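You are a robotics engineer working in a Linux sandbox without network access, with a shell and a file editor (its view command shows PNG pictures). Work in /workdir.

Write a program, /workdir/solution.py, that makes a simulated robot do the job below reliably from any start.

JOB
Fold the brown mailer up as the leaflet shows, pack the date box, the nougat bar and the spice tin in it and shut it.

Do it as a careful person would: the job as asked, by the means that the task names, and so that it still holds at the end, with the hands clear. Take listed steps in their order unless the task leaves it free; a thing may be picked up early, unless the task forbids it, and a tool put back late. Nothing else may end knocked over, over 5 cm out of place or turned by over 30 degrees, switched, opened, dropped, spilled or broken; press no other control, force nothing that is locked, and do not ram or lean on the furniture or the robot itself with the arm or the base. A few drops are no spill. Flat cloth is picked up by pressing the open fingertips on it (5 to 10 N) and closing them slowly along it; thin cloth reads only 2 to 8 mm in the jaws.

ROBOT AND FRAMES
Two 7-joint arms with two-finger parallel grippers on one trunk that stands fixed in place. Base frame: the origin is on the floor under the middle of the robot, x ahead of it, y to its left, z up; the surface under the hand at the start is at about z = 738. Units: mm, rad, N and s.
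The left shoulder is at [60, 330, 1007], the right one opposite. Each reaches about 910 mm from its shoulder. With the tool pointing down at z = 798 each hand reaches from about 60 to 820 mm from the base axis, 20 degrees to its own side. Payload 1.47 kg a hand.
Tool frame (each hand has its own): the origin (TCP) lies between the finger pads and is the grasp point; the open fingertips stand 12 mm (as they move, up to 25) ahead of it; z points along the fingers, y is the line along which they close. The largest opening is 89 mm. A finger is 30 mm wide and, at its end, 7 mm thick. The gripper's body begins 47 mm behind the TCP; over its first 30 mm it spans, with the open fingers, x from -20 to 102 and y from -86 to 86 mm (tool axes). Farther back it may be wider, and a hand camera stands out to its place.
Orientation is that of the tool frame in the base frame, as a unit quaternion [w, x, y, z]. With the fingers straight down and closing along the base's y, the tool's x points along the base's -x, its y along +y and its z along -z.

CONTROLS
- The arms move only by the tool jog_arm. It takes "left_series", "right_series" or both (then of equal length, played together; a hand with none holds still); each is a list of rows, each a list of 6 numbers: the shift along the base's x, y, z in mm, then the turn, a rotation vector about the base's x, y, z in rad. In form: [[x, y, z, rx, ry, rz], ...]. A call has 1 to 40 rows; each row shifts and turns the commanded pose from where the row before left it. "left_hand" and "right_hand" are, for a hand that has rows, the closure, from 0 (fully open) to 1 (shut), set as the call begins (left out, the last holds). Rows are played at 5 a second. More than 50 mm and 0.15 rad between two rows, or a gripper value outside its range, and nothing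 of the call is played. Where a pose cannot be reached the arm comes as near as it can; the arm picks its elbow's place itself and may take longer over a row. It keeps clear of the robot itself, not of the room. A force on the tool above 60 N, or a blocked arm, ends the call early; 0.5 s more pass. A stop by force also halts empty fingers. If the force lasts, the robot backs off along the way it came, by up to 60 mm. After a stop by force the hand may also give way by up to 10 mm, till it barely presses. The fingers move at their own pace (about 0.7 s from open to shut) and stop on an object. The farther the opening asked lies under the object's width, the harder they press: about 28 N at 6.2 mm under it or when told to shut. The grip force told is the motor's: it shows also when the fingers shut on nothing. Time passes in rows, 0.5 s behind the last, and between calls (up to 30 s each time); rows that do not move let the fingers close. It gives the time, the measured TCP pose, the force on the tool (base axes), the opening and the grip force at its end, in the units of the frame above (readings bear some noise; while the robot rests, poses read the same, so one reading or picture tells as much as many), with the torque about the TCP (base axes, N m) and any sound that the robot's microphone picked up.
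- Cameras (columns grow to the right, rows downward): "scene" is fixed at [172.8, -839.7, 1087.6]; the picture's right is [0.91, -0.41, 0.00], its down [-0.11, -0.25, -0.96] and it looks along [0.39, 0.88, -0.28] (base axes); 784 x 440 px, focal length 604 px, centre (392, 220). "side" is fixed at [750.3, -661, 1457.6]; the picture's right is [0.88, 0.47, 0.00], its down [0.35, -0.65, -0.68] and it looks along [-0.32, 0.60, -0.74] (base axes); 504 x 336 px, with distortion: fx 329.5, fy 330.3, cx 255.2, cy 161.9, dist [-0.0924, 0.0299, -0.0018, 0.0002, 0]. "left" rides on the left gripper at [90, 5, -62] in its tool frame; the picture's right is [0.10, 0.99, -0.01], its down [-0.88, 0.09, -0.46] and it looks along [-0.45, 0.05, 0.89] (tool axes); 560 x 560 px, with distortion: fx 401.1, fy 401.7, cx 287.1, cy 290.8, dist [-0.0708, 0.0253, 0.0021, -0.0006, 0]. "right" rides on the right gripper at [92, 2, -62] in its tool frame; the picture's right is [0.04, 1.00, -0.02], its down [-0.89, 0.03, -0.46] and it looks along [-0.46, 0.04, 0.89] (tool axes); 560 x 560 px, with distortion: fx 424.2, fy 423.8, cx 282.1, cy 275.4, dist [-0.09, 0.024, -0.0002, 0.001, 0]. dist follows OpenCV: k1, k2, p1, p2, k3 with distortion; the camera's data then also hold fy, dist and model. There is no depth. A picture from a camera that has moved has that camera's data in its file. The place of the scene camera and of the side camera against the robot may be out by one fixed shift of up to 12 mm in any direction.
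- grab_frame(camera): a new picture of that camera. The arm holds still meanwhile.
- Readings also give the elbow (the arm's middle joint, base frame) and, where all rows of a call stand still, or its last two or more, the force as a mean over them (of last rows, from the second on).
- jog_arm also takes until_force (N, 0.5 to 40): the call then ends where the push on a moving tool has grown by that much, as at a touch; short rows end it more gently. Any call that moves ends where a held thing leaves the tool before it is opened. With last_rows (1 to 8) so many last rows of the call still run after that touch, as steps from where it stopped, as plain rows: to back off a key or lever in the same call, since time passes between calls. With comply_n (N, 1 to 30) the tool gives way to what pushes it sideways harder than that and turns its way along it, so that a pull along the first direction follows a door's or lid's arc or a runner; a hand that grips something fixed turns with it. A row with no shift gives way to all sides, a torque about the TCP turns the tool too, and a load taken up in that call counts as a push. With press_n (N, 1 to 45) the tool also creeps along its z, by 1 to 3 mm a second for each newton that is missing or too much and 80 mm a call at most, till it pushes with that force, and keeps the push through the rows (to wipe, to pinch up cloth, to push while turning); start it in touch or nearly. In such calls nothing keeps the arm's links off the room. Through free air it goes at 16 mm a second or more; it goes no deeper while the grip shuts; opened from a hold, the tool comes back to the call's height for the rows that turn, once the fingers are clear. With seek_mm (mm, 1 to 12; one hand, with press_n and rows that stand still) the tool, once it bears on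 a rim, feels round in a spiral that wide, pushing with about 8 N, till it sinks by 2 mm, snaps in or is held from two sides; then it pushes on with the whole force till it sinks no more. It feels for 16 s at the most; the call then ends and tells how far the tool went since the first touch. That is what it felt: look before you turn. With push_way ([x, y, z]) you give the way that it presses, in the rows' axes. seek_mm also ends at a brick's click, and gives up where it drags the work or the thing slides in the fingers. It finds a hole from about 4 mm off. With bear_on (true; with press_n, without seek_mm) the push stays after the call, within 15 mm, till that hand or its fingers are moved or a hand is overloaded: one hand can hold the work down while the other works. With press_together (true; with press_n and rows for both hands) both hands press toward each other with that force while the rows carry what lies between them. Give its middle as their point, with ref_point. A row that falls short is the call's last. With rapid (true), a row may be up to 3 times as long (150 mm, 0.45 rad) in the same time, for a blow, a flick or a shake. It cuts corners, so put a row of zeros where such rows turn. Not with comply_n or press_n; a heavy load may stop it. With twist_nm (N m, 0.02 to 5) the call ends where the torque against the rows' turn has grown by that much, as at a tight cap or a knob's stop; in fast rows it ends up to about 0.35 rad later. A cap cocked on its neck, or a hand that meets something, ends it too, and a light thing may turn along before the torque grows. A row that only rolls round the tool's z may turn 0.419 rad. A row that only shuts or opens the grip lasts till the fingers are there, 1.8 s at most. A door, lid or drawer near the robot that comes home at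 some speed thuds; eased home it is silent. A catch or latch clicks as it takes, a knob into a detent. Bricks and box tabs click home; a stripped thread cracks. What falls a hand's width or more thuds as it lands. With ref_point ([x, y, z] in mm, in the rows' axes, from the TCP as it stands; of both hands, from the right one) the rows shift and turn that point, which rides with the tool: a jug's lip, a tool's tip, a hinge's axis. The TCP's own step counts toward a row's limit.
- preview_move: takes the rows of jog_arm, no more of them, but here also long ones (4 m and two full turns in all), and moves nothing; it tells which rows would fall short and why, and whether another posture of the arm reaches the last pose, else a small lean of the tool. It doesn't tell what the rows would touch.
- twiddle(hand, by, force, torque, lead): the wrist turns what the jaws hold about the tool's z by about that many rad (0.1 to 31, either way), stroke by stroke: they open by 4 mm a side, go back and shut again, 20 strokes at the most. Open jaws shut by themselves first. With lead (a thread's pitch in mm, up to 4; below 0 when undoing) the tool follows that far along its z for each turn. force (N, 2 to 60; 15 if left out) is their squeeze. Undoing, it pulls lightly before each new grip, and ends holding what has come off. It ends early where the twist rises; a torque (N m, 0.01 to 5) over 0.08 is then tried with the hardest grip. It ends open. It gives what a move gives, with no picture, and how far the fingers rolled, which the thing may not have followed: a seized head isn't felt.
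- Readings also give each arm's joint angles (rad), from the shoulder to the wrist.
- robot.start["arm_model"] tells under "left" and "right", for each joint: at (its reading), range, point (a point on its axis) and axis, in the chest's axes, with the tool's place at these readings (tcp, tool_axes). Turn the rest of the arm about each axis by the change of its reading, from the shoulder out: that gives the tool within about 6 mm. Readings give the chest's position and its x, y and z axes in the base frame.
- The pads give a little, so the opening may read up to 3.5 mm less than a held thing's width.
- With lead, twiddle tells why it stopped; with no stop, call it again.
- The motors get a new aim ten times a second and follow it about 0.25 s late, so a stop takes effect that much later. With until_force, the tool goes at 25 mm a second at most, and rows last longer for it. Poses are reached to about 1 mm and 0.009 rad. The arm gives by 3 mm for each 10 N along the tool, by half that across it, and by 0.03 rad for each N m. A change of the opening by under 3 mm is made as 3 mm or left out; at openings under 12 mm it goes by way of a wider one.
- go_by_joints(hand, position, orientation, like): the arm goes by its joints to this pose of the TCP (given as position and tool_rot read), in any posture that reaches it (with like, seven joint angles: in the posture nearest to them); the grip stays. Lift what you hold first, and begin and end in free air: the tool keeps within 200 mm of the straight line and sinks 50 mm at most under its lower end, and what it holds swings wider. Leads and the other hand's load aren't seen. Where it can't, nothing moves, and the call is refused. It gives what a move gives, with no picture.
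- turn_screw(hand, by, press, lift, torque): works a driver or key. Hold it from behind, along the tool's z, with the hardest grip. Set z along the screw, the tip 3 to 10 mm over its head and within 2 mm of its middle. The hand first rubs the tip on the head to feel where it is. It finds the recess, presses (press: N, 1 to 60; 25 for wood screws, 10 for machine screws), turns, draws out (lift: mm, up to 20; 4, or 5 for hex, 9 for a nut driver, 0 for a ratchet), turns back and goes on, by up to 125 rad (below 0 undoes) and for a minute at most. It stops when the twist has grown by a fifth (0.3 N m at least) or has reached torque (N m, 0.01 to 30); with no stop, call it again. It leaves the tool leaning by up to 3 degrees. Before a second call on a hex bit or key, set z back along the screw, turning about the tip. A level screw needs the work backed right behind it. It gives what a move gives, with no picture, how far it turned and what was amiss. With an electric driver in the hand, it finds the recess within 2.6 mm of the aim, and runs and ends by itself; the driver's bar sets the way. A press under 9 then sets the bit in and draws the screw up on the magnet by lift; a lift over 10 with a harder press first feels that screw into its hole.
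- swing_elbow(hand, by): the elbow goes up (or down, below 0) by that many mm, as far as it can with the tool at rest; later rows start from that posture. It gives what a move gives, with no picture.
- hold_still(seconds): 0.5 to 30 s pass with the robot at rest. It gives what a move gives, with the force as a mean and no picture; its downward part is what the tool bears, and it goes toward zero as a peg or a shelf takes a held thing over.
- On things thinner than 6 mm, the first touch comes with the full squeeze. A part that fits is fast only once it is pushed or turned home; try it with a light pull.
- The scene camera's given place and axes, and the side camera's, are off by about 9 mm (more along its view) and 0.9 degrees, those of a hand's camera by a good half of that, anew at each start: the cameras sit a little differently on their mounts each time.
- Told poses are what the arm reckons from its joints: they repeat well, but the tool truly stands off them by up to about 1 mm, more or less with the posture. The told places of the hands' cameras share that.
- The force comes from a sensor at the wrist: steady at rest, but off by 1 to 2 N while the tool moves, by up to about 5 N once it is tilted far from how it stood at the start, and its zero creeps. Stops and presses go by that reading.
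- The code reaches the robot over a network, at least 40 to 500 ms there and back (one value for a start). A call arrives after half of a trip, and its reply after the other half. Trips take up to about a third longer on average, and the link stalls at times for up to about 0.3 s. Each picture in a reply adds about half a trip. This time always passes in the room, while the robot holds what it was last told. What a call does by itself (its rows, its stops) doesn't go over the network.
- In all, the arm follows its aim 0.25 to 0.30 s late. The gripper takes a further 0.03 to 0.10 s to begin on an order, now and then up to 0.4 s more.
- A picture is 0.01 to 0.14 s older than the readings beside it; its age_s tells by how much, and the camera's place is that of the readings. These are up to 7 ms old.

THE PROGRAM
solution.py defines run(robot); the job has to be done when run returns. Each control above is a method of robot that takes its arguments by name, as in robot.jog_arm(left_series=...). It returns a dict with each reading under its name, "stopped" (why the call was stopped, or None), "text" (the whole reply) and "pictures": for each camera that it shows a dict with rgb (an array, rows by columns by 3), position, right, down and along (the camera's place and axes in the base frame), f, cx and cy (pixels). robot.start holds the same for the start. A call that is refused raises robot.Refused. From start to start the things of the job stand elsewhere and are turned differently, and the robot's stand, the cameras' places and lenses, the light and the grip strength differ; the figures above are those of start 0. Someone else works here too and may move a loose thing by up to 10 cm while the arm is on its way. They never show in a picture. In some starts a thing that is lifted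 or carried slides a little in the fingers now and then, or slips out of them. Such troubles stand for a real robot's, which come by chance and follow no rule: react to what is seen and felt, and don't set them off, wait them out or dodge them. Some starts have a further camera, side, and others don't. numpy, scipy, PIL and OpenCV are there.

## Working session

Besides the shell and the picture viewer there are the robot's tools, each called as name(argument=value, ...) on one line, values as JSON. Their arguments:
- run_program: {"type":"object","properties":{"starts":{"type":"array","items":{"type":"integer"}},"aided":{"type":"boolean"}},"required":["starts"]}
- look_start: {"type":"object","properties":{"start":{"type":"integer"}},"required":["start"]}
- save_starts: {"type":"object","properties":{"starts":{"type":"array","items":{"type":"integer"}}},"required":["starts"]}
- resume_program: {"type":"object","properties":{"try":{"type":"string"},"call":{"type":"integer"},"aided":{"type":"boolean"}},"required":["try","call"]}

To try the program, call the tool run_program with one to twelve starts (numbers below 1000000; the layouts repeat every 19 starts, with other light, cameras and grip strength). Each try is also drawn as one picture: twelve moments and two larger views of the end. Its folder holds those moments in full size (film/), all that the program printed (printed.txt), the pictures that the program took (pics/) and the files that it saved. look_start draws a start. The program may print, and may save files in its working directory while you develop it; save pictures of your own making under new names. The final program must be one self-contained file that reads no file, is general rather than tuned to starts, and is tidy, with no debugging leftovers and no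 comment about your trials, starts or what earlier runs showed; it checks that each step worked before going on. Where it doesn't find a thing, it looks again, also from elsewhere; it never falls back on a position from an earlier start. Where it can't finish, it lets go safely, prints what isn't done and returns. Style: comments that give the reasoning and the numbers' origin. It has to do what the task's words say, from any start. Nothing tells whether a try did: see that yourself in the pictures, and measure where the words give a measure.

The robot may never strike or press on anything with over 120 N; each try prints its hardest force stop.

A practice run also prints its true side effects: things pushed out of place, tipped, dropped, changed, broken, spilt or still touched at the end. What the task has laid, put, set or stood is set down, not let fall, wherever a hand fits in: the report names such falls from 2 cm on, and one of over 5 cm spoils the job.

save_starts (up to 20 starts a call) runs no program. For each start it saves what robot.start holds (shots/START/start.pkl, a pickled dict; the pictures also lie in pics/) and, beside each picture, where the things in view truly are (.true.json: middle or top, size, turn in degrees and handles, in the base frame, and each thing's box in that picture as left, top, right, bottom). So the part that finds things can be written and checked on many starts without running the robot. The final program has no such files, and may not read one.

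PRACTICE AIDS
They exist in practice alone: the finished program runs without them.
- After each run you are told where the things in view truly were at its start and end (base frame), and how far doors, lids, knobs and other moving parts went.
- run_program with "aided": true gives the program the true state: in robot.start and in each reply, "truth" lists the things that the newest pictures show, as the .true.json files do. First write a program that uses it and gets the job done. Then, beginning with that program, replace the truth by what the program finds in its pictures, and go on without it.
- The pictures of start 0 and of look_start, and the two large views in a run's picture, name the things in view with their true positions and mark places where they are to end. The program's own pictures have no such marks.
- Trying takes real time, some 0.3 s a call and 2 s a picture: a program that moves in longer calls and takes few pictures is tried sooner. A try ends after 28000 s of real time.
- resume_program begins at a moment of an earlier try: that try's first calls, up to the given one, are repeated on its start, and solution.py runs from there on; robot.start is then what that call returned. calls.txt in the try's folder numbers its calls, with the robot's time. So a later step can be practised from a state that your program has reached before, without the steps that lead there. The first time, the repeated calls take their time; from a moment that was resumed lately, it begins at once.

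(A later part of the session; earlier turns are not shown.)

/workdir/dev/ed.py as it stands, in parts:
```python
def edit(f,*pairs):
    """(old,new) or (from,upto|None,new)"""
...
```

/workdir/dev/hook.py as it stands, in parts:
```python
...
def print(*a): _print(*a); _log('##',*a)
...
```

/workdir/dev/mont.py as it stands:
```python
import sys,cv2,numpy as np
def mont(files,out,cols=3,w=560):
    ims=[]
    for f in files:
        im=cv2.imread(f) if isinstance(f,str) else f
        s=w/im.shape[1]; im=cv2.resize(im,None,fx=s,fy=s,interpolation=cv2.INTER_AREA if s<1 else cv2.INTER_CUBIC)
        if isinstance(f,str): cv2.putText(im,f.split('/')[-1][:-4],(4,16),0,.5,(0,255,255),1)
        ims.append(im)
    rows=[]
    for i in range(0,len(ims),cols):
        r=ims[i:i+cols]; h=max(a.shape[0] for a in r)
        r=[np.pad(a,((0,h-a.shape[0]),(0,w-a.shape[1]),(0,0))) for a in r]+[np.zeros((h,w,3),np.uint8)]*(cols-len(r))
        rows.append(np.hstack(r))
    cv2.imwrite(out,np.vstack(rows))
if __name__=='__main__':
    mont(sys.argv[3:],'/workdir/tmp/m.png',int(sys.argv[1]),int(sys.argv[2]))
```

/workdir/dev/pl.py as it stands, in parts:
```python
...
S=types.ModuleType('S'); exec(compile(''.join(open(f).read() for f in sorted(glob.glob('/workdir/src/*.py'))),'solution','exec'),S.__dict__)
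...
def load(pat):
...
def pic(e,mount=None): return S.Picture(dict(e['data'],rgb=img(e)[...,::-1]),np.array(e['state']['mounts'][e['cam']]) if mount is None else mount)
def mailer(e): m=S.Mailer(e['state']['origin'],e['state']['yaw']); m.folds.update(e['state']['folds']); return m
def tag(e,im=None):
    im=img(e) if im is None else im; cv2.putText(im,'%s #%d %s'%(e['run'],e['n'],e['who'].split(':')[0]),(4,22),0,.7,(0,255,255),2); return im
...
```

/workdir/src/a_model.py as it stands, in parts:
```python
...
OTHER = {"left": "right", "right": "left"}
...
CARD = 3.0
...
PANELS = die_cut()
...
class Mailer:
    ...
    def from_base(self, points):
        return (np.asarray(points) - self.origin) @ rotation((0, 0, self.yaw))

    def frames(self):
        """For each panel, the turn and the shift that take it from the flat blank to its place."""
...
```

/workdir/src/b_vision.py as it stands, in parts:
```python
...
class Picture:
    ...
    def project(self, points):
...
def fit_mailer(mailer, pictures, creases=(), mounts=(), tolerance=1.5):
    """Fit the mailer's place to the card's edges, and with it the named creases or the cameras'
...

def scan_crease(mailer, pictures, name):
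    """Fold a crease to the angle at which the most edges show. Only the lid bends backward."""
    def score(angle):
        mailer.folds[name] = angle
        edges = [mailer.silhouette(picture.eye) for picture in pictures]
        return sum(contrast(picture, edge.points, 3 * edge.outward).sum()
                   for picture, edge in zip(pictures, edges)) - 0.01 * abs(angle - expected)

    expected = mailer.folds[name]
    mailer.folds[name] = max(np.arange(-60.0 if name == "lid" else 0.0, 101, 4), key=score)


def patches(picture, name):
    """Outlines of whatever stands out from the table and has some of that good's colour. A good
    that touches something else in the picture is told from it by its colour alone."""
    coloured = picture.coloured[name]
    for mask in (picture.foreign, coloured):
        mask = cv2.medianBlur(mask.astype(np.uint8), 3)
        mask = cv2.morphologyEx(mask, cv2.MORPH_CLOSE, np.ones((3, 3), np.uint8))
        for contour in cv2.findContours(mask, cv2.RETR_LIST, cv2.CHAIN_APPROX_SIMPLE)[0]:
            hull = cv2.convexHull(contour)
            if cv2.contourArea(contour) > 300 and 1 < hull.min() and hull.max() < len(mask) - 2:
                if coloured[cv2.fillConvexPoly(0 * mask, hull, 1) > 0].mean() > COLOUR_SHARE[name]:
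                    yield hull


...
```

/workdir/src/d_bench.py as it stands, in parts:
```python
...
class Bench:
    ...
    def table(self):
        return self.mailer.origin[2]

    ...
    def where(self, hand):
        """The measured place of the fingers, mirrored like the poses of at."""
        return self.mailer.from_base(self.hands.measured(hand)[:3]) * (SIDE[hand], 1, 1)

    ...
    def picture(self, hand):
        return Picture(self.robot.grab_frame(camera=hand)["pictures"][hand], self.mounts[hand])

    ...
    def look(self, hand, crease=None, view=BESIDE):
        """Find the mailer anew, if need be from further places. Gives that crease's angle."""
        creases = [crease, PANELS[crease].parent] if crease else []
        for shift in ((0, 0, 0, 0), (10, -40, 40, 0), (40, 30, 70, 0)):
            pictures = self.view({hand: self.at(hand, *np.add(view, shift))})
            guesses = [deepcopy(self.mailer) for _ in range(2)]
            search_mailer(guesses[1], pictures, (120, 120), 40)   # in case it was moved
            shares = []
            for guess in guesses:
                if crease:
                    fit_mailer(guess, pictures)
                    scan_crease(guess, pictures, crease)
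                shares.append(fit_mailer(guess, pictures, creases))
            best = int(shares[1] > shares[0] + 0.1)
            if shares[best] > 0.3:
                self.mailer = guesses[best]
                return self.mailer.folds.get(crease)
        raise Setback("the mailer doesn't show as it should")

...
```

```bash
cd /workdir && dev/sm 039 150 | cut -c1-170
```

```text
--- /workdir/runs/039_start17/log.txt
== 0 find the things (try 0) call 0 t0
@21 calib [0.5 -4.0 -0.4 -0.1 -0.3 -0.2] [6.7 -6.7 2.7 0.5 0.2 0.4] [602.6 -0.5 738.8 118.4] err[-0.0 0.2 -0.3] sh[0.74] 
== 1 lay the blank out (try 0) call 21 t43
== 2 measure the blank (try 0) call 65 t117
@78 calib [0.3 -1.8 -1.2 -0.4 -0.3 -0.3] [7.5 -0.9 -0.5 -0.3 0.3 0.3] [513.1 1.2 738.9 90.4] err[-0.7 0.4 -0.2] sh[0.65] 
== 3 lift the front wall's edge (try 0) call 78 t146
@81 look [513.2 2.0 738.9 90.4] err[-0.7 1.1 -0.1] sh[0.60 0.60] 
@85 look [512.2 3.4 738.9 90.5] err[-1.0 0.8 -0.1] sh[0.45 0.45 0.45 0.45] 
@92 look [509.8 4.3 738.9 90.4] err[-0.8 0.7 -0.0] sh[0.44 0.44 0.44 0.44] F=26(26)
== 4 lift the lid's edge (try 0) call 95 t191
@97 look [503.2 10.5 738.9 90.1] err[-0.4 1.6 -0.2] sh[0.55 0.55] F=26(26)
@101 look [502.4 9.8 738.9 90.2] err[-1.0 0.8 -0.1] sh[0.54 0.54 0.54 0.54] F=26(26)
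@108 look [501.7 10.6 738.9 89.6] err[-0.9 0.2 -0.1] sh[0.51 0.60 0.51 0.60] F=26(26) B=17(15)
== 5 fold up the front and the back wall (try 0) call 111 t232
@113 look [493.7 15.0 738.9 89.7] err[-0.4 0.7 -0.3] sh[0.61 0.61] F=26(26) B=17
@117 look [492.9 15.2 738.9 89.7] err[-0.9 0.6 -0.1] sh[0.60 0.60 0.60 0.60] F=26(26) B=17(14)
@124 look [490.4 16.4 738.9 89.2] err[-0.8 0.3 -0.1] sh[0.59 0.58 0.59 0.58] F=72(72) B=17(14)
@126 look [490.6 16.4 738.9 89.2] err[-0.7 0.3 -0.1] sh[0.59 0.64 0.59 0.64] F=72(72) B=16(14)
@133 look [493.5 16.9 738.9 89.7] err[-0.8 0.8 -0.4] sh[0.63 0.70 0.63 0.70] F=72(72) B=76(75)
== 6 fold in the right ears (try 0) call 136 t335
@138 look [484.6 17.6 738.9 89.5] err[-0.4 -0.0 -0.5] sh[0.72 0.72] F=72 B=76
@142 look [483.2 17.4 738.9 89.3] err[-1.1 -0.4 -0.2] sh[0.50 0.54 0.50 0.54] F=72(72) B=76(75)
@149 look [482.6 18.4 738.9 89.1] err[-0.7 -0.4 -0.4] sh[0.37 0.52 0.37 0.52] F=68(68) B=76(75) RFE=102
@151 look [482.6 18.2 738.9 89.1] err[-0.7 -0.6 -0.4] sh[0.55 0.58 0.55 0.58] F=68(68) B=74(75) RFE=102
@158 look [484.0 18.8 738.9 89.4] err[-0.6 -0.5 -0.2] sh[0.57 0.61 0.57 0.61] F=68(68) B=72(72) RFE=102 RBE=92
== 7 fold in the left ears (try 0) call 161 t414
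@163 look [474.5 20.4 738.9 89.5] err[-0.5 -0.5 -0.5] sh[0.54 0.54] F=68 B=72 RFE=102(90) RBE=92(91)
@167 look [475.2 20.9 738.9 89.6] err[-0.2 0.5 -0.0] sh[0.65 0.66 0.65 0.66] F=68(68) B=72(72) RFE=102(90) RBE=92(91)
@174 look [474.6 20.0 738.9 89.8] err[-0.1 0.6 0.2] sh[0.57 0.65 0.57 0.65] F=70(70) B=72(72) LFE=90 RFE=102(90) RBE=92(91)
@176 look [474.8 19.7 738.9 89.8] err[0.1 0.3 0.2] sh[0.65 0.67 0.65 0.67] F=70(70) B=72(72) LFE=90 RFE=102(90) RBE=92(91)
@183 look [475.7 19.3 738.9 89.6] err[0.4 0.4 -0.3] sh[0.70 0.69 0.70 0.69] F=70(70) B=73(73) LFE=90 LBE=89 RFE=102(90) RBE=92(91)
== 8 raise the left outer wall (try 0) call 186 t496
@188 look [467.8 16.8 738.9 89.1] err[-0.2 -0.0 -0.2] sh[0.57 0.57 0.56 0.57] F=70 B=73 LFE=90(90) LBE=89(89) RFE=102(90) RBE=92(91)
@200 look [467.7 17.1 738.9 89.6] err[-0.6 0.2 -0.3] sh[0.55 0.55 0.55 0.55] 
@211 look [465.2 16.7 738.9 88.9] err[0.2 0.1 -0.4] sh[0.47 0.50 0.46 0.50] F=74 B=74 LO=43(42)
== 9 fold the right side wall (try 0) call 211 t553
@213 look [465.0 16.8 738.9 88.9] err[-0.0 0.2 -0.5] sh[0.49 0.50 0.49 0.50] F=74 B=75 LO=43(42)
@225 look [466.8 16.6 738.9 88.2] err[1.4 0.5 -0.7] sh[0.44 0.44 0.44 0.44] LO=43(22)
 242 lock_inner_wall:1289 t612 L[87.5 2.7 5.1]F[2 -0 16]w3.2/21 R[-84.4 -5.6 61.7]F[-0 -1 1]w0.0/18 heard: click, click | stopped in row 9 (right hand
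== 10 fold the left side wall (try 0) call 248 t622
@250 look [459.8 25.5 738.9 89.5] err[1.1 0.2 -0.2] sh[0.43 0.43] LO=43(25) RT=90(86)
@254 look [458.6 26.7 738.9 89.5] err[-0.1 1.1 -0.1] sh[0.34 0.42 0.34 0.42] LO=27 RT=90(86) RI=90(95)
 270 lock_inner_wall:1289 t671 L[83.7 -3.2 62.6]F[1 -0 0]w0.0/18 R[-89.0 -5.6 6.8]F[-1 2 16]w9.3/24 heard: click, click | stopped in row 8 (left hand)
== 11 fold the tuck flap and the left wing (try 0) call 276 t680
@278 look [455.2 28.4 738.9 89.2] err[0.2 -0.6 -0.2] sh[0.54 0.54] RT=90(85) RI=90(94)
@283 look [453.1 26.9 738.9 89.5] err[-0.6 -0.3 -0.0] sh[0.45 0.46 0.45 0.46] RT=90(85) RI=90(94)
@293 look [452.4 27.2 738.9 89.7] err[-0.3 -0.0 0.1] sh[0.42 0.54 0.42 0.54] T=73 RT=90(85) RI=90(94)
@295 look [454.2 28.0 738.9 90.6] err[1.5 0.8 1.1] sh[0.38 0.45 0.38 0.45] T=73(73) RT=90(85) RI=90(94)
@309 look [454.6 26.4 738.9 90.2] err[0.9 0.7 0.7] sh[0.37 0.44 0.37 0.44] L=-4(-1) T=73(73) LW=89 RT=90(85) RI=90(94)
== 12 fold the right wing and lean the lid back (try 0) call 312 t784
@314 look [452.4 25.4 738.9 89.3] err[-0.6 0.4 -0.1] sh[0.60 0.60] L=-4(-1) T=73(73) LW=89(89) RT=90(85)
@319 look [450.5 25.3 738.9 88.9] err[0.2 -0.7 -0.0] sh[0.58 0.58 0.58 0.58] L=-3(-1) T=73(73) LW=89(89) RW=-3
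@333 look [451.1 26.4 738.9 89.0] err[0.3 -0.9 -0.3] sh[0.55 0.55 0.55 0.56] L=-3(-1) T=73(73) LW=89(89) RW=91
@335 look [450.0 27.2 738.9 88.9] err[-0.8 -0.1 -0.4] sh[0.38 0.45 0.38 0.45] B=90(90) T=73 LW=89(89) RW=91 RI=90(94)
@345 look [451.0 28.6 738.9 89.2] err[0.3 1.5 0.1] sh[0.42 0.41 0.42 0.41] B=95(90) L=-34 T=73 LW=89(89) RW=91 RT=90(85) RI=90(94)
== 13 pack the date box (try 0) call 348 t884
@408 look [448.4 27.2 738.9 88.8] err[-1.6 -0.5 -0.6] sh[0.49 0.49] B=95 L=-34(-39) T=73(73) LW=89(89) RW=91 RT=90(85)
@411 look [447.8 27.6 738.9 89.1] err[-2.6 -0.1 -0.4] sh[0.33 0.32] B=95(90) L=-34(-39) T=73 LW=89(89) RW=91(90) RT=90(85) RI=90(94)
@419 look [449.2 27.3 738.9 89.2] err[0.2 -0.8 -0.2] sh[0.51 0.51] B=95 L=-34(-39) T=73(73) LW=89(89) RW=91(90) RT=90(85) RI=90(94)
@427 look [449.2 29.5 738.9 89.3] err[0.2 -0.7 -0.1] sh[0.50 0.50] B=95 L=-34(-38) T=73(73) LW=89(89) RW=91(90) RT=90(85) RI=90(94)
== 14 pack the nougat bar (try 0) call 429 t998
@469 look [449.4 30.8 738.9 89.3] err[0.4 0.8 -0.1] sh[0.57 0.57] B=95 L=-34 T=73(73) LW=89 RW=91(90) RT=90(85) RI=90(94)
@472 look [449.0 30.4 738.9 89.1] err[0.3 0.3 0.0] sh[0.39 0.39] B=95(90) L=-34(-38) T=73 LW=89(89) RW=91(90) RT=90(85) RI=90(94)
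@480 look [454.3 31.4 738.9 88.7] err[0.3 1.1 -0.0] sh[0.49 0.47] B=95 L=-34(-37) T=73(72) LW=89(89) RW=91(90) RT=90(85) RI=90(94)
== 15 pack the spice tin (try 0) call 482 t1073
@491 look [453.2 29.4 738.9 88.5] err[-0.8 -0.9 -0.3] sh[0.44 0.43] B=95 L=-34(-37) T=73(72) LW=89(89) RW=91 RT=90(85)
@494 look [453.5 30.0 738.9 88.8] err[-0.2 -0.3 0.3] sh[0.40 0.40] B=95(90) L=-34(-37) T=73 LW=89(89) RW=91(90) RT=90(85) RI=90(94)
@501 look [453.9 30.4 738.9 88.7] err[-0.1 -0.8 -0.0] sh[0.51 0.51] B=95 L=-34(-37) T=73(72) LW=89(89) RW=91(90) RT=90(85) RI=90(94)
== 16 shut the lid (try 0) call 503 t1108
@505 look [454.2 31.6 738.9 88.6] err[0.2 0.6 -0.2] sh[0.48 0.66 0.47 0.66] B=101 L=89(-37) T=73(72) LW=89(89) RW=91(90) RT=90(85)
@509 look [448.5 33.7 738.9 88.6] err[0.8 0.6 -0.1] sh[0.65 0.65 0.65 0.65] B=105(90) L=90(-37) T=73(72) LW=89(89) RW=91(90)
@519 look [448.2 34.1 738.9 88.8] err[0.5 1.1 -0.3] sh[0.64 0.65 0.64 0.65] B=108 L=89(-37) T=90(72) LW=89(89) RW=91(90) RT=90(85)
## The mailer is folded, packed and shut.
## end t1150 real 1222 cpu 39
--- /workdir/runs/039_start3/log.txt
== 0 find the things (try 0) call 0 t0
@21 calib [4.5 1.3 -1.9 -0.2 0.1 -0.5] [4.6 1.2 -10.5 0.5 -0.1 -0.1] [508.4 -16.8 736.7 78.3] err[-0.6 0.2 -0.3] sh[0.73] 
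== 1 lay the blank out (try 0) call 21 t46
== 2 measure the blank (try 0) call 60 t114
@73 calib [4.7 1.7 -1.8 -0.3 0.1 -0.3] [4.0 0.1 -10.9 0.6 -0.3 -0.1] [521.2 -5.2 736.7 85.2] err[-0.5 0.4 -0.1] sh[0.73] 
== 3 lift the front wall's edge (try 0) call 73 t144
@76 look [521.3 -4.3 736.7 85.2] err[-0.3 1.3 -0.1] sh[0.70 0.70] 
@80 look [521.1 -4.9 736.7 85.1] err[-0.5 0.7 -0.2] sh[0.54 0.54 0.54 0.54] 
@87 look [519.8 -5.0 736.7 84.5] err[-0.6 0.6 -0.0] sh[0.56 0.56 0.56 0.56] F=29(28)
== 4 lift the lid's edge (try 0) call 90 t192
@92 look [519.6 -3.6 736.7 84.6] err[-0.3 1.7 -0.4] sh[0.69 0.69] F=29(28)
@96 look [519.1 -4.7 736.7 84.7] err[-0.9 0.5 -0.2] sh[0.57 0.57 0.57 0.57] F=29(28)
 100 pry_lid:1084 t218 L[-5.4 35.5 1.7]F[3 1 33]w90.4/2.1 R[-84.0 168.7 138.1]F[-14 3 0]w0.0/15 right hand OOR: row 18 (row 18: the arm would meet the
## Setback while trying to lift the lid's edge: a pose is out of reach
== 4 lift the lid's edge (try 1) call 105 t228
@107 look [516.4 -3.6 736.7 81.0] err[-0.3 1.3 -0.4] sh[0.53 0.53] F=29 B=1(13)
@111 look [515.8 -4.4 736.7 81.0] err[-0.8 0.6 -0.2] sh[0.46 0.56 0.46 0.56] F=29(28) B=12(13)
== 5 fold up the front and the back wall (try 0) call 114 t249
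@116 look [514.7 -3.2 736.7 80.8] err[-0.3 1.2 -0.3] sh[0.66 0.66] F=29 B=12
@120 look [514.2 -3.7 736.7 80.8] err[-0.8 0.7 -0.4] sh[0.66 0.66 0.66 0.66] F=29(28) B=12(13)
@127 look [514.4 -3.7 736.7 80.7] err[-0.6 0.5 -0.2] sh[0.48 0.64 0.48 0.64] F=77(77) B=12(13)
@129 look [514.4 -4.1 736.7 80.7] err[-0.5 0.1 -0.2] sh[0.67 0.69 0.67 0.69] F=77(77) B=14(13)
@136 look [514.4 -4.0 736.7 80.8] err[-0.5 0.1 -0.2] sh[0.69 0.68 0.69 0.68] F=77(77) B=74(73)
== 6 fold in the right ears (try 0) call 139 t357
@141 look [514.5 -3.1 736.7 80.8] err[-0.5 0.8 -0.4] sh[0.80 0.80] F=77 B=74
@145 look [514.1 -4.6 736.7 80.7] err[-0.5 -0.8 -0.2] sh[0.75 0.77 0.76 0.77] F=77(77) B=74(73)
@152 look [514.4 -4.7 736.7 80.7] err[-0.2 -0.8 -0.2] sh[0.63 0.77 0.63 0.77] F=74(74) B=74(73) RFE=94
@154 look [514.4 -4.9 736.7 80.6] err[-0.2 -1.0 -0.3] sh[0.76 0.73 0.76 0.73] F=74(74) B=73(73) RFE=94 RBE=3
@161 look [514.5 -5.0 736.7 80.6] err[0.1 -1.1 -0.2] sh[0.61 0.75 0.61 0.75] F=74(74) B=70(70) RFE=94 RBE=91
== 7 fold in the left ears (try 0) call 164 t440
@166 look [513.6 -4.7 736.7 80.8] err[-0.6 -0.9 -0.1] sh[0.75 0.75] F=74(74) B=70 RFE=94(89) RBE=91(88)
@170 look [514.7 -3.6 736.7 80.8] err[0.7 0.5 -0.2] sh[0.69 0.69 0.69 0.69] F=74(74) B=70(70) RFE=94(89) RBE=91(88)
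@177 look [514.3 -3.8 736.7 80.8] err[0.3 0.3 -0.2] sh[0.69 0.70 0.69 0.70] F=74(74) B=70(70) LFE=82 RFE=94(89) RBE=91(88)
@179 look [514.2 -4.0 736.7 80.9] err[0.1 0.1 -0.2] sh[0.69 0.70 0.69 0.70] F=74(74) B=71(70) LFE=82 RFE=94(89) RBE=91(88)
@186 look [514.1 -3.6 736.7 80.8] err[0.0 0.5 -0.2] sh[0.70 0.69 0.70 0.69] F=74(74) B=71(71) LFE=82 LBE=90 RFE=94(89) RBE=91(88)
== 8 raise the left outer wall (try 0) call 189 t525
@191 look [513.5 -3.9 736.7 80.8] err[-0.4 0.3 -0.4] sh[0.75 0.76 0.75 0.76] F=74 B=71 LFE=82(91) LBE=90(89) RFE=94(89) RBE=91(88)
@203 look [513.5 -3.2 736.7 80.9] err[-0.6 0.9 -0.1] sh[0.63 0.63 0.63 0.63] 
@214 look [513.0 -4.0 736.7 80.7] err[-1.0 0.8 0.2] sh[0.53 0.55 0.53 0.55] F=74 B=74 LO=47(41)
== 9 fold the right side wall (try 0) call 214 t584
@216 look [513.5 -3.9 736.7 80.6] err[-0.6 0.9 0.0] sh[0.56 0.57 0.56 0.57] F=74 B=73 LO=47(41)
@228 look [514.2 -5.9 736.7 79.3] err[1.2 -1.5 -1.1] sh[0.43 0.44 0.43 0.44] LO=47(14)
 245 lock_inner_wall:1289 t646 L[89.7 3.4 4.3]F[-0 -1 14]w3.2/18 R[-85.5 -3.9 61.5]F[-1 0 2]w0.0/16 heard: click, click | stopped in row 8 (right hand
== 10 fold the left side wall (try 0) call 251 t655
@253 look [513.1 6.8 736.7 81.6] err[0.1 1.1 -0.2] sh[0.66 0.66] LO=47(19)
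@257 look [513.3 7.3 736.7 81.8] err[0.3 -0.1 0.2] sh[0.52 0.70 0.52 0.70] LO=20
 274 lock_inner_wall:1288 t706 L[85.5 -2.9 66.2]F[-0 0 1]w0.0/15 R[-87.6 -2.6 6.2]F[-1 -0 13]w9.1/21 heard: click, click
== 11 fold the tuck flap and the left wing (try 0) call 281 t718
@283 look [510.4 6.2 736.7 81.6] err[-0.6 -0.8 -0.2] sh[0.96 0.96] 
@288 look [509.6 6.9 736.7 81.4] err[-0.7 -0.1 -0.3] sh[0.80 0.80 0.80 0.80] 
@298 look [508.6 6.3 736.7 81.4] err[-1.5 -0.1 -0.1] sh[0.87 0.86 0.87 0.86] T=73
@300 look [510.1 6.9 736.7 81.7] err[0.0 0.5 0.2] sh[0.48 0.59 0.48 0.59] T=73(73)
@314 look [509.7 6.7 736.7 81.9] err[0.7 0.8 0.1] sh[0.45 0.56 0.45 0.56] L=-3(-1) T=73(73) LW=92
== 12 fold the right wing and lean the lid back (try 0) call 317 t828
@319 look [511.9 6.2 736.7 81.4] err[2.3 1.2 -0.1] sh[0.73 0.73] L=-3(-1) T=73(73) LW=92(91)
@324 look [512.7 4.7 736.7 80.7] err[0.7 -0.7 -0.5] sh[0.50 0.55 0.50 0.55] L=-2(-1) T=73(73) LW=92(91)
@338 look [511.6 6.6 736.7 80.2] err[0.7 -0.2 -0.8] sh[0.50 0.51 0.50 0.51] L=-3(-1) T=73(73) LW=92(91) RW=91
@340 look [510.2 8.1 736.7 80.6] err[-0.7 1.3 -0.4] sh[0.78 0.89 0.78 0.89] B=90(90) T=73 LW=92(91) RW=91
@350 look [510.5 8.1 736.7 80.6] err[-0.2 1.0 -0.3] sh[0.59 0.61 0.59 0.61] B=89(89) L=-36 T=73 LW=92(91) RW=91
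== 13 pack the date box (try 0) call 353 t934
@411 look [509.1 6.6 736.7 80.4] err[-1.3 -0.4 -0.5] sh[0.73 0.73] B=89 L=-36 T=73(73) LW=92(91) RW=91
@414 look [509.2 6.5 736.7 80.6] err[-1.2 -0.4 -0.3] sh[0.52 0.52] B=89(89) L=-36(-37) T=73 LW=92(91) RW=91(91)
@422 look [510.3 8.0 736.7 80.8] err[0.3 0.7 0.3] sh[0.63 0.63] B=89 L=-36(-37) T=73(73) LW=92(91) RW=91(91)
@430 look [508.2 7.0 736.7 80.4] err[0.1 -0.3 -0.1] sh[0.62 0.62] B=89 L=-36(-37) T=73(73) LW=92(91) RW=91(91)
== 14 pack the nougat bar (try 0) call 432 t1054
@488 look [507.8 9.1 736.7 80.5] err[-0.2 1.7 -0.0] sh[0.68 0.68] B=89 L=-36 T=73(73) LW=92(91) RW=91(91)
@491 look [507.8 8.7 736.7 80.3] err[-0.3 1.6 -0.4] sh[0.52 0.52] B=89(89) L=-36(-37) T=73 LW=92(91) RW=91(91)
@499 look [509.5 7.1 736.7 80.8] err[0.6 0.3 -0.4] sh[0.66 0.66] B=89 L=-36(-37) T=73(73) LW=92(91) RW=91(91)
== 15 pack the spice tin (try 0) call 501 t1157
@510 look [508.3 6.0 736.7 80.5] err[-1.0 -0.7 -0.3] sh[0.72 0.72] B=89 L=-36 T=73(73) LW=92(91) RW=91
@513 look [508.1 6.2 736.7 80.6] err[-0.9 -0.8 -0.3] sh[0.67 0.67] B=89(89) L=-36(-37) T=73 LW=92(91) RW=91(91)
@520 look [509.4 6.5 736.7 80.6] err[0.4 -0.3 0.2] sh[0.64 0.64] B=89 L=-36(-37) T=73(73) LW=92(91) RW=91(91)
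== 16 shut the lid (try 0) call 522 t1195
@524 look [509.0 7.9 736.7 80.7] err[-0.3 1.2 -0.1] sh[0.67 0.69 0.67 0.69] B=89 L=-35(-37) T=73(73) LW=92(91) RW=91(91)
@528 look [508.7 7.9 736.7 80.8] err[-0.4 1.1 0.1] sh[0.67 0.67 0.67 0.67] B=89(89) L=-36(-37) T=73(73) LW=92(91) RW=91(91)
@547 look [508.7 7.4 736.7 80.8] err[-0.3 0.4 -0.3] sh[0.98 0.86 0.98 0.86] B=91 L=80 LW=92(91) RW=91(91)
## Setback while trying to shut the lid: the lid doesn't stay down
== 16 shut the lid (try 1) call 548 t1259
@550 look [508.8 7.7 736.7 80.8] err[-0.2 0.7 -0.3] sh[0.85 0.85 0.85 0.85] B=91 L=80 LW=92(91) RW=91(91)
@554 look [508.7 7.6 736.7 80.8] err[-0.2 0.5 -0.2] sh[0.81 0.81 0.81 0.81] B=91(91) L=79(92) LW=92(91) RW=91(91)
@564 look [508.8 8.0 736.7 80.8] err[-0.2 1.0 -0.3] sh[0.98 0.86 0.98 0.86] B=91 L=80 LW=92(91) RW=91(91)
## Setback while trying to shut the lid: the lid doesn't stay down
== 16 shut the lid (try 2) call 565 t1305
@567 look [508.6 7.7 736.7 80.9] err[-0.4 0.7 -0.3] sh[0.86 0.87 0.86 0.87] B=91 L=80 LW=92(91) RW=91(91)
@571 look [508.5 7.8 736.7 80.9] err[-0.4 0.7 -0.1] sh[0.85 0.85 0.85 0.85] B=91(91) L=79(92) LW=92(91) RW=91(91)
@581 look [508.7 8.0 736.7 80.9] err[-0.3 0.7 -0.2] sh[0.98 0.86 0.98 0.86] B=91 L=80 LW=92(91) RW=91(91)
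## Setback while trying to shut the lid: the lid doesn't stay down
## dev stop
## end t1353 real 1373 cpu 44
```

View /workdir/runs/039_start17/film.png

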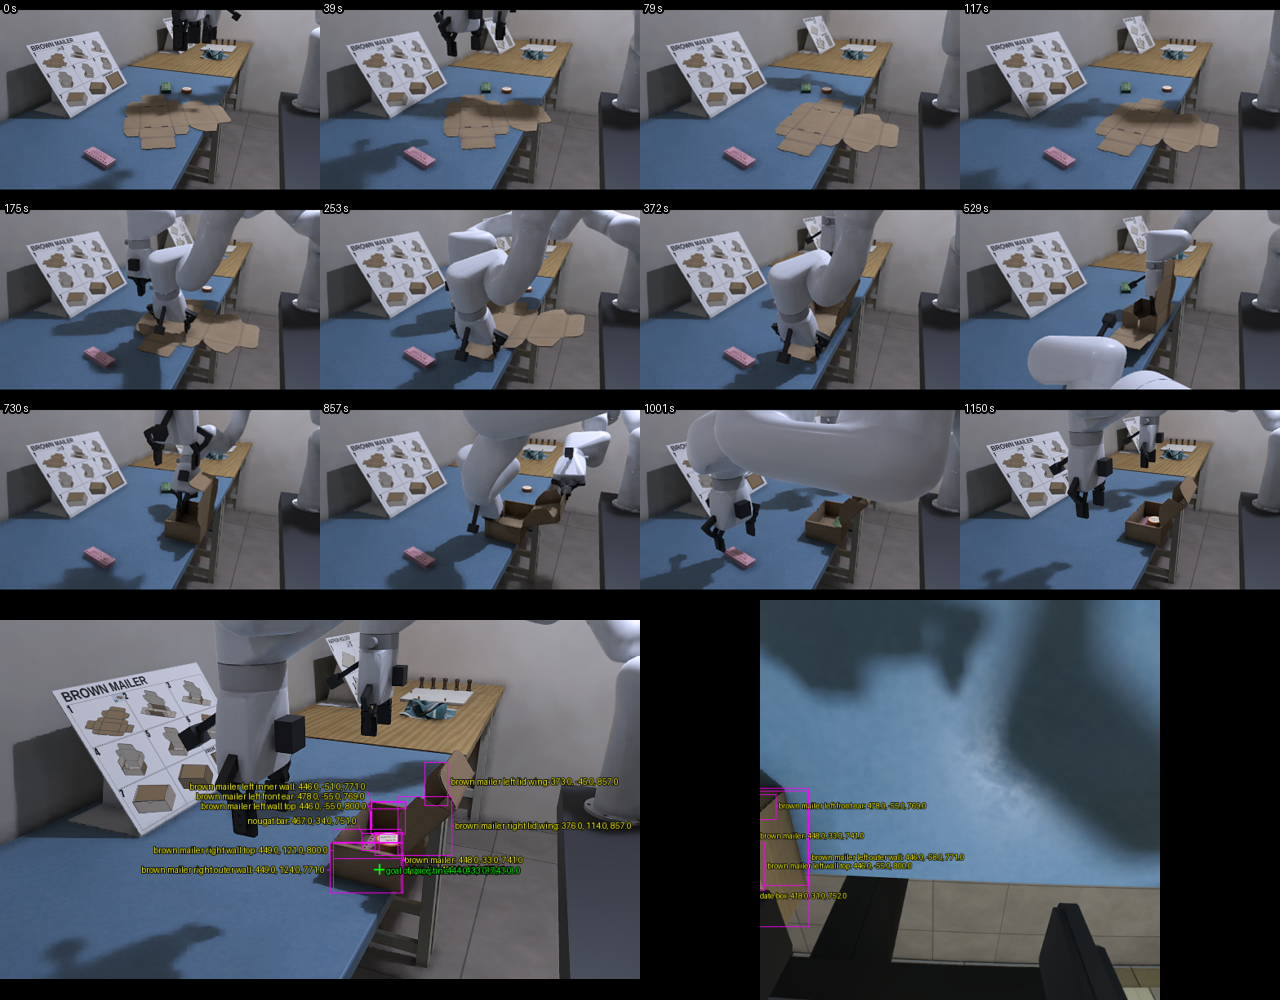

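```bash
cd /workdir && awk '$1>=82 && $1<=84 || $1>=93 && $1<=95 || $1>=114 && $1<=116 || $1>=132 && $1<=141 || $1>=242&&$1<=249 || $1>=472&&$1<=479|| $1>=506&&$1<=508' runs/039_start17/log.txt | grep -v '^[@=#]' | cut -c1-170; grep OOR runs/039_start3/log.txt; python dev/pl.py 039_start17 3 420 345 505 283 >/dev/null; cp tmp/m.png tmp/m1.png; cat dev/pl.py
```

```text
 82 hold_down:1043 t158 L[50.8 3.0 15.3]F[-1 0 0]w88.3/0 
 83 hold_down:1045/bear_down t160 L[53.3 6.6 8.9]F[-3 0 28]w89.3/1.8 
 84 fold:1029/look t162 L[53.7 6.8 8.8]F[-3 0 31]w89.3/1.6 R[-150.4 0.3 257.4]F[-0 0 -0]w89.0/0 
 93 free:660 t184 L[53.7 6.5 8.8]F[-1 -0 20]w89.3/2 
 94 free:661/lift t185 L[56.2 12.8 85.7]F[0 0 0]w88.3/0 
 95 let_go:675 t191 L[230.3 -31.8 162.2]F[-0 -0 0]w88.3/0.1 R[-229.9 -29.4 162.1]F[-0 0 -0]w89.0/0.1 
 114 hold_down:1043 t241 L[171.1 -0.2 13.0]F[-0 1 -0]w88.3/0.1 
 115 hold_down:1045/bear_down t242 L[171.2 2.7 8.5]F[-3 -1 31]w89.6/1.7 
 116 fold:1029/look t244 L[171.5 3.1 8.4]F[-3 1 32]w89.6/2.5 R[-148.2 -1.5 255.4]F[-0 0 0]w89.0/0.1 
 132 fold:1036/look t327 L[171.6 1.8 8.1]F[-1 2 32]w89.9/2.3 R[-147.8 -0.7 254.3]F[-0 -0 -0]w88.3/0 
 134 free:660 t329 L[171.9 4.8 8.4]F[-0 -2 17]w89.9/3 
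 135 free:661/lift t331 L[172.2 11.5 87.6]F[0 1 -0]w88.3/0 
 136 let_go:675 t335 L[230.3 -45.5 162.3]F[0 0 -0]w88.3/0.1 R[-227.7 -49.7 158.5]F[0 -0 0]w88.3/0.2 
 137 fold:1023/look t338 R[-206.9 -0.8 253.6]F[-0 0 -0]w88.3/0 
 139 hold_down:1043 t344 L[170.9 -0.4 12.9]F[0 0 -0]w88.3/0 
 140 hold_down:1045/bear_down t345 L[171.7 2.3 8.6]F[-3 -1 31]w89.6/2.1 
 141 fold:1029/look t349 L[171.9 2.8 8.4]F[-3 -1 32]w89.6/2.9 R[-37.9 -0.0 253.6]F[-0 -0 -0]w88.3/0.1 
 242 lock_inner_wall:1289 t612 L[87.5 2.7 5.1]F[2 -0 16]w3.2/21 R[-84.4 -5.6 61.7]F[-0 -1 1]w0.0/18 heard: click, click | stopped in row 9 (right hand): touch
 243 lock_inner_wall:1290 t613 L[87.4 2.7 5.1]F[2 -0 16]w3.2/21 R[-88.9 -3.1 72.0]F[0 0 -0]w0.0/17 
 244 free:660 t614 L[88.9 5.8 5.5]F[0 -1 4]w20.8/0 
 245 free:661/lift t617 L[89.7 5.9 94.6]F[0 -0 -0]w20.8/0.2 
 246 free:660 t618 R[-89.0 -3.2 77.8]F[0 -0 0]w17.9/0 
 247 free:661/lift t620 R[-88.7 -3.4 167.7]F[0 0 0]w17.9/0 
 248 let_go:675 t622 L[231.4 -65.3 149.7]F[0 -0 -0]w20.8/0 R[-227.4 -80.2 149.2]F[0 0 0]w17.9/0 
 249 pinch_wall:1211/look t627 R[-150.0 0.7 256.8]F[0 -0 0]w89.0/0.1 
 474 put_in:1478 t1057 L[1.7 -18.3 40.9]F[0 -0 -1]w33.9/2.1 
 475 put_down:780 t1059 L[0.9 -18.8 14.2]F[0 0 0]w33.9/2.4 stopped in row 2 (left hand): touch
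 476 put_down:783/grip t1060 L[2.0 -18.5 15.2]F[0 0 -1]w42.2/0 
 477 put_in:1480 t1063 L[20.6 -29.2 201.5]F[0 0 -1]w42.9/0 
 478 put_in:1481/rest t1067 R[-226.5 -95.9 160.7]F[-0 -0 0]w89.0/0.1 
 479 seen_in_box:1416/look t1070 L[40.9 0.7 256.9]F[0 0 -1]w88.3/0.1 
 506 shut_lid:1542 t1118 L[86.0 -0.9 81.3]F[-0 1 -0]w50.6/0.1 
 507 shut_lid:1545/bear_down t1120 L[88.5 7.8 76.5]F[-1 -2 25]w50.9/0.1 
 508 shut_lid:1546/look t1122 L[88.4 7.9 76.4]F[-1 -2 28]w50.9/0.4 R[-150.3 0.8 257.7]F[-0 -0 -0]w89.0/0.1 
 100 pry_lid:1084 t218 L[-5.4 35.5 1.7]F[3 1 33]w90.4/2.1 R[-84.0 168.7 138.1]F[-14 3 0]w0.0/15 right hand OOR: row 18 (row 18: the arm would meet the other arm; short by 4.0 mm and 0.0 rad)
"""load pictures of a run"""
import pickle,glob,cv2,numpy as np,sys,types
S=types.ModuleType('S'); exec(compile(''.join(open(f).read() for f in sorted(glob.glob('/workdir/src/*.py'))),'solution','exec'),S.__dict__)
from mont import mont
def load(pat):
    out=[]
    for d in sorted(glob.glob('/workdir/runs/'+pat+('' if '_' in pat else '*'))):
        try: L=pickle.load(open(d+'/pics.pkl','rb'))
        except Exception: continue
        fs=sorted(glob.glob(d+'/pics/*.png'),key=lambda f:int(f.split('/')[-1].split('_')[0]))[-len(L):]
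        for e,f in zip(L,fs):
            assert f.endswith(e['cam']+'.png'),(f,e['cam']); e['file']=f; e['run']=d.split('/')[-1]; e['T']={t['name']:t for t in e['truth'] or []}; out.append(e)
    return out
def img(e): return cv2.imread(e['file'])
def pic(e,mount=None): return S.Picture(dict(e['data'],rgb=img(e)[...,::-1]),np.array(e['state']['mounts'][e['cam']]) if mount is None else mount)
def mailer(e): m=S.Mailer(e['state']['origin'],e['state']['yaw']); m.folds.update(e['state']['folds']); return m
def tag(e,im=None):
    im=img(e) if im is None else im; cv2.putText(im,'%s #%d %s'%(e['run'],e['n'],e['who'].split(':')[0]),(4,22),0,.7,(0,255,255),2); return im
if __name__=='__main__':
    L=load(sys.argv[1]); ns=sys.argv[4:]
    mont([tag(e) for e in L if not ns or str(e['n']) in ns or any(not n.isdigit() and n in e['who'] for n in ns)],'/workdir/tmp/m.png',int(sys.argv[2]),int(sys.argv[3]))
```

View /workdir/tmp/m1.png

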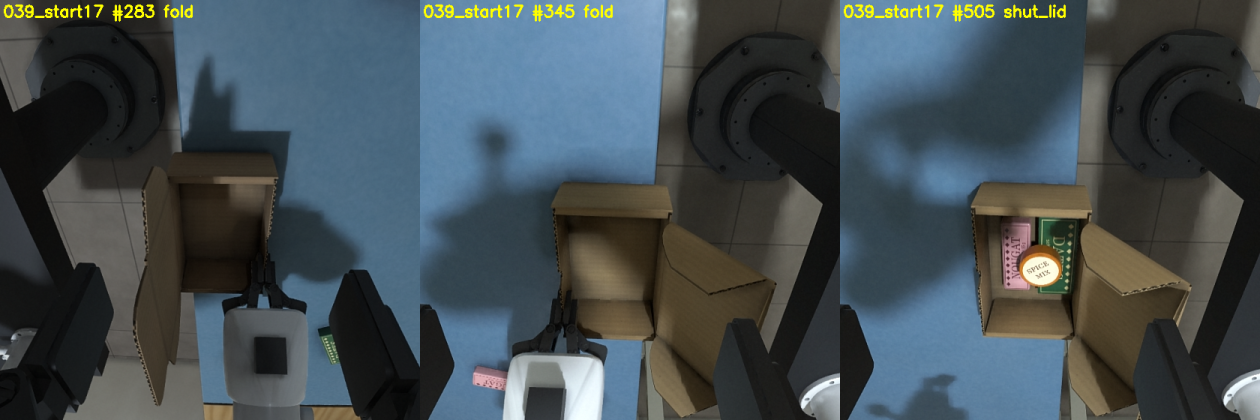

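```bash
cd /workdir && grep -n "shut_lid" runs/038*/log.txt | head -5 | cut -c1-170; grep "^@" runs/038*/log.txt | tail -3 | cut -c1-100
cat > tmp/w.py <<'E'
import sys; sys.path.insert(0,'dev')
from pl import *
ims=[]
for pat,ns in (('039_start17',(108,283,345,505)),('039_start3',(111,350,524,547))):
  for e in load(pat):
    if e['n'] in ns:
        p=pic(e); w=np.clip((p.warmth+0.2)/1.0*255,0,255).astype(np.uint8)
        ims.append(tag(e,cv2.applyColorMap(w,cv2.COLORMAP_TURBO)))
bar=cv2.applyColorMap(np.tile(np.linspace(0,255,560).astype(np.uint8),(20,1)),cv2.COLORMAP_TURBO); ims[0][-20:]=bar
for k in range(11): ims[0][-20:,min(559,56*k)]=255
mont(ims,'tmp/m.png',4,360)
E
python tmp/w.py
```

```text
369: 535 shut_lid:1448/look t1140 R[-150.2 -0.0 256.5]F[-0 -1 -1]w88.4/0 
371: 537 shut_lid:1449 t1147 L[87.0 -1.0 84.6]F[0 0 -0]w50.4/0.1 R[-0.1 86.7 138.3]F[-0 -1 -1]w88.4/0 
372: 538 shut_lid:1453/bear_down t1149 L[83.4 -4.5 75.4]F[1 1 27]w50.0/0.6 
373: 539 shut_lid:1454 t1154 L[83.5 -4.5 75.3]F[2 2 30]w50.4/0.7 R[-0.6 -58.8 118.9]F[0 1 -0]w88.8/1 
374: 540 shut_lid:1457 t1155 L[83.4 -4.5 75.3]F[2 2 30]w50.4/0.6 R[-0.4 -42.5 119.5]F[0 -1 1]w56.0/0.2 
@533 look [556.7 -3.4 748.5 85.0] err[0.7 1.2 0.1] sh[0.45 0.53 0.45 0.53] L=6(-39) T=-104(73) LW=15
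@536 look [556.6 -4.5 748.5 84.9] err[0.6 0.1 -0.1] sh[0.56 0.69 0.56 0.69] L=-39(-39) T=-104(73) LW
@553 look [560.1 -2.7 748.5 86.3] err[0.3 1.6 0.1] sh[0.81 0.82 0.81 0.82] L=84(91) LW=150(89) RW=57
```

View /workdir/tmp/m.png

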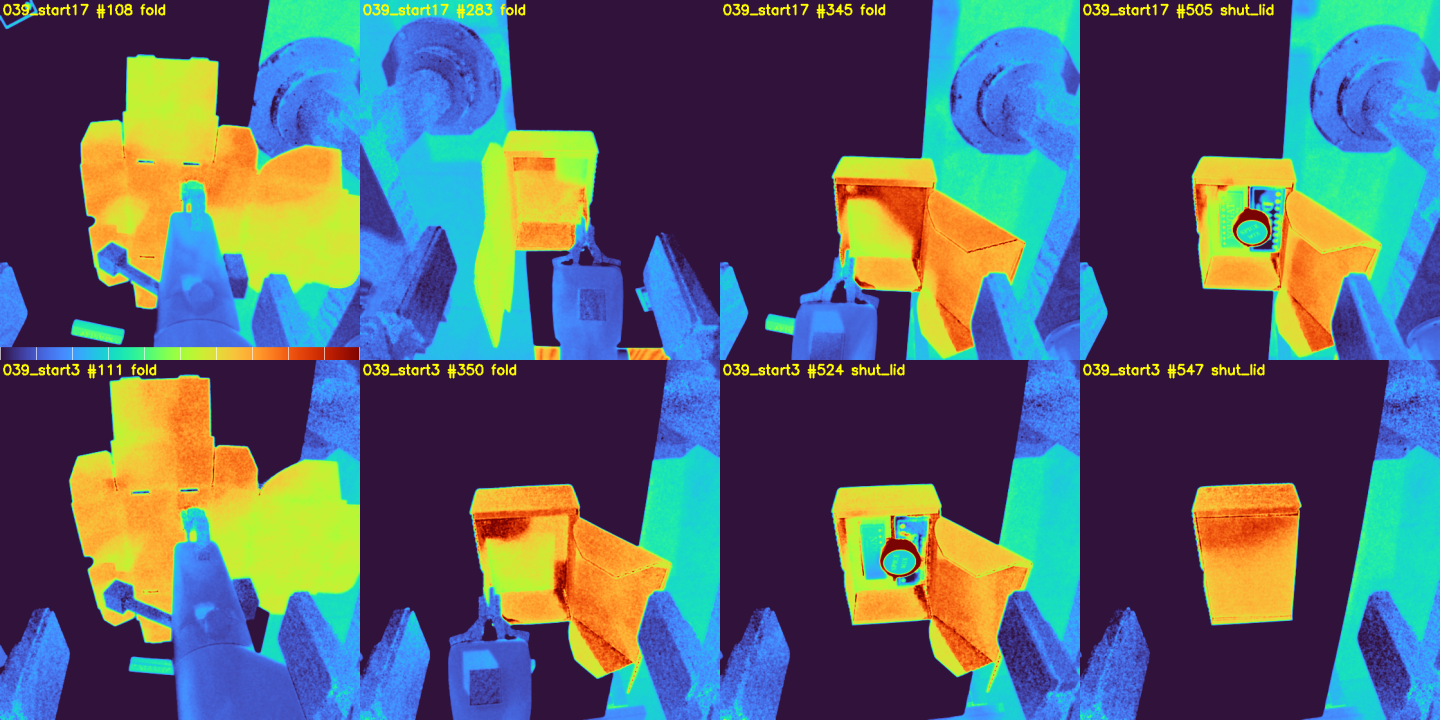

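```bash
cd /workdir && cp -r src tmp/src_039 && python - <<'E'
import sys; sys.path.insert(0,'dev')
from ed import edit
edit('b_vision.py',('def scan_crease','def patches','''def shadow(mailer, picture):
    """The pixels that the mailer covers."""
    mask = np.zeros(picture.warmth.shape, np.uint8)
    for panel, turn, shift in zip(PANELS.values(), *mailer.frames()):
        corners = np.vstack([np.insert(panel.outline, 2, face * CARD / 2, 1) for face in (-1, 1)])
        pixels = np.round(picture.project(corners @ turn.T + shift)).astype(np.int32)
        cv2.fillConvexPoly(mask, cv2.convexHull(pixels), 1)
    return mask > 0


def scan_crease(mailer, picture, name):
    """Fold a crease to the angle at which the mailer covers the most card and the least table.
    What is neither, the floor or a hand in front, counts a little against it. The floor is some
    0.3 less warm than card. Only the lid bends backward."""
    def score(angle):
        mailer.folds[name] = angle
        return evidence[shadow(mailer, picture)].sum() - abs(angle - expected)

    expected = mailer.folds[name]
    card = np.percentile(picture.warmth[shadow(mailer, picture)], 60)
    evidence = np.where(picture.blue, -1, np.interp(picture.warmth - card, [-0.28, -0.2], [-0.3, 1]))
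    mailer.folds[name] = max(np.arange(-60.0 if name == "lid" else 0.0, 101, 3), key=score)


'''))
edit('d_bench.py',('scan_crease(guess, pictures, crease)','scan_crease(guess, *pictures, crease)'))
E
cat dev/ed.py; cat > dev/sc.py <<'E'
"""evaluate the crease scan on the saved looks: sc.py RUNPAT..."""
import sys,json; sys.path.insert(0,'/workdir/dev')
from pl import *
from copy import deepcopy
TN={'front':'front wall','back':'back wall','lid':'lid','tuck':'tuck flap'}
for h in S.HANDS:
    for a,b in (('front ear',)*2,('back ear',)*2,('wing','lid wing'),('outer','outer wall'),('top','wall top'),('inner','inner wall')): TN[f'{h} {a}']=f'{S.OTHER[h]} {b}'
CR={3:['front'],4:['back'],5:['front','back'],6:['right front ear','right back ear'],7:['left front ear','left back ear'],8:['back','left outer'],9:['back','right outer'],10:['left outer'],11:['tuck','left wing'],12:['right wing','lid'],16:['lid']}
for pat in sys.argv[1:]:
  last=None
  for e in load(pat):
    st=json.load(open('/workdir/runs/'+e['run']+'/states.json')); step=max([int(k) for k,v in st.items() if v['call']<e['n']])
    m0=mailer(e); p=pic(e); c=m0.from_base(p.eye); view='A' if abs(c[0])<100 else 'B' if abs(c[0])<270 else 'F'
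    if view=='F' or step not in CR: continue
    for cr in CR[step]:
        if step in(11,12) and (view=='A')!=('wing' in cr): continue
        m=deepcopy(m0); S.fit_mailer(m,[p]); S.scan_crease(m,p,cr); a=m.folds[cr]; sh=S.fit_mailer(m,[p],[cr,S.PANELS[cr].parent])
        t=e['T'].get('brown mailer '+TN[cr],{}).get('now')
        if (e['run'],step)!=last: print('\n',e['run'],step,end=': '); last=(e['run'],step)
        print('#%d %s %.0f>%.0f>%.0f(%s)'%(e['n'],''.join(w[0] for w in cr.split()),m0.folds[cr],a,m.folds[cr],'?' if t is None else '%.0f'%t),end='  ')
E
python dev/sc.py 039
```

```text
def edit(f,*pairs):
    """(old,new) or (from,upto|None,new)"""
    f='/workdir/src/'+f; s=open(f).read()
    for p in pairs:
        if len(p)==2:
            assert s.count(p[0])==1,(f,p[0],s.count(p[0])); s=s.replace(*p)
        else:
            a=s.index(p[0]); b=s.index(p[1],a) if p[1] else len(s); s=s[:a]+p[2]+s[b:]
    open(f,'w').write(s)

 039_start17 3: #85 f 0>0>-0(0)  #92 f 29>30>26(26)  
 039_start17 4: #101 b 0>3>-0(-0)  #108 b 12>18>17(15)  
 039_start17 5: #117 f 26>27>26(26)  #117 b 17>15>16(14)  #124 f 74>75>72(72)  #124 b 17>15>16(14)  #126 f 72>72>72(72)  #126 b 17>15>16(14)  #133 f 72>72>73(72)  #133 b 74>75>76(75)  
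 039_start17 6: #142 rfe 0>0>-1(?)  #142 rbe 0>0>-1(?)  #149 rfe 90>99>102(?)  #149 rbe 0>0>-1(?)  #151 rfe 102>99>101(?)  #151 rbe 0>0>-0(?)  #158 rfe 102>99>98(?)  #158 rbe 90>93>92(?)  
 039_start17 7: #167 lfe 0>0>-0(?)  #167 lbe 0>0>-0(?)  #174 lfe 90>93>92(?)  #174 lbe 0>0>-0(?)  #176 lfe 90>93>91(?)  #176 lbe 0>0>-0(?)  #183 lfe 90>93>92(?)  #183 lbe 90>87>89(?)  
 039_start17 8: #188 b 73>72>73(?)  #188 lo 0>0>-0(?)  #200 b 90>90>90(90)  #200 lo 0>0>-0(?)  #211 b 74>75>74(?)  #211 lo 29>42>43(42)  
 039_start17 9: #213 b 74>75>75(?)  #213 ro 0>0>-1(?)  #225 b 90>87>87(90)  #225 ro 0>0>-1(?)  
 039_start17 10: #250 lo 43>24>26(25)  #254 lo 43>27>27(?)  
 039_start17 11: #283 t 0>0>0(?)  #293 t 73>75>73(?)  #295 lw 0>0>0(?)  #309 lw 90>90>89(?)  
 039_start17 12: #319 rw 0>0>-3(?)  #333 rw 90>93>91(?)  #335 l -3>-3>-1(-1)  #345 l -39>-39>-33(?)  
 039_start17 16: #505 l -34>-48>-53(-37)  #509 l 89>-60>-54(-37)  #519 l 90>-60>-54(-37)  
 039_start3 3: #80 f 0>0>-1(0)  #87 f 29>30>29(28)  
 039_start3 4: #96 b 0>0>1(0)  #111 b 1>12>12(13)  
 039_start3 5: #120 f 29>30>29(28)  #120 b 12>12>14(13)  #127 f 74>78>77(77)  #127 b 12>12>14(13)  #129 f 77>78>77(77)  #129 b 12>12>14(13)  #136 f 77>78>77(77)  #136 b 74>75>74(73)  
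 039_start3 6: #145 rfe 0>0>-0(?)  #145 rbe 0>3>2(?)  #152 rfe 90>90>96(?)  #152 rbe 0>0>3(?)  #154 rfe 94>96>102(?)  #154 rbe 0>3>3(?)  #161 rfe 94>99>104(?)  #161 rbe 90>93>91(?)  
 039_start3 7: #170 lfe 0>0>0(?)  #170 lbe 0>3>1(?)  #177 lfe 90>90>92(?)  #177 lbe 0>6>2(?)  #179 lfe 82>87>91(?)  #179 lbe 0>6>1(?)  #186 lfe 82>81>87(?)  #186 lbe 90>90>90(?)  
 039_start3 8: #191 b 71>72>71(?)  #191 lo 0>0>-1(?)  #203 b 90>87>88(89)  #203 lo 0>0>-1(?)  #214 b 74>72>73(?)  #214 lo 29>42>47(41)  
 039_start3 9: #216 b 74>72>73(?)  #216 ro 0>0>0(?)  #228 b 90>87>89(89)  #228 ro 0>0>-0(?)  
 039_start3 10: #253 lo 47>21>20(19)  #257 lo 47>21>20(?)  
 039_start3 11: #288 t 0>0>1(?)  #298 t 73>72>73(?)  #300 lw 0>0>-0(?)  #314 lw 90>93>92(?)  
 039_start3 12: #324 rw 0>0>1(?)  #338 rw 90>93>91(?)  #340 l -3>-3>-2(-1)  #350 l -39>-39>-36(?)  
 039_start3 16: #524 l -36>-36>-35(-37)  #528 l -35>-36>-36(-37)  #547 l 90>90>84(?)  #550 l 80>84>80(?)  #554 l 80>84>80(92)  #564 l 90>90>84(?)  #567 l 80>84>81(?)  #571 l 80>84>80(92)  #581 l 90>90>84(?)  
```

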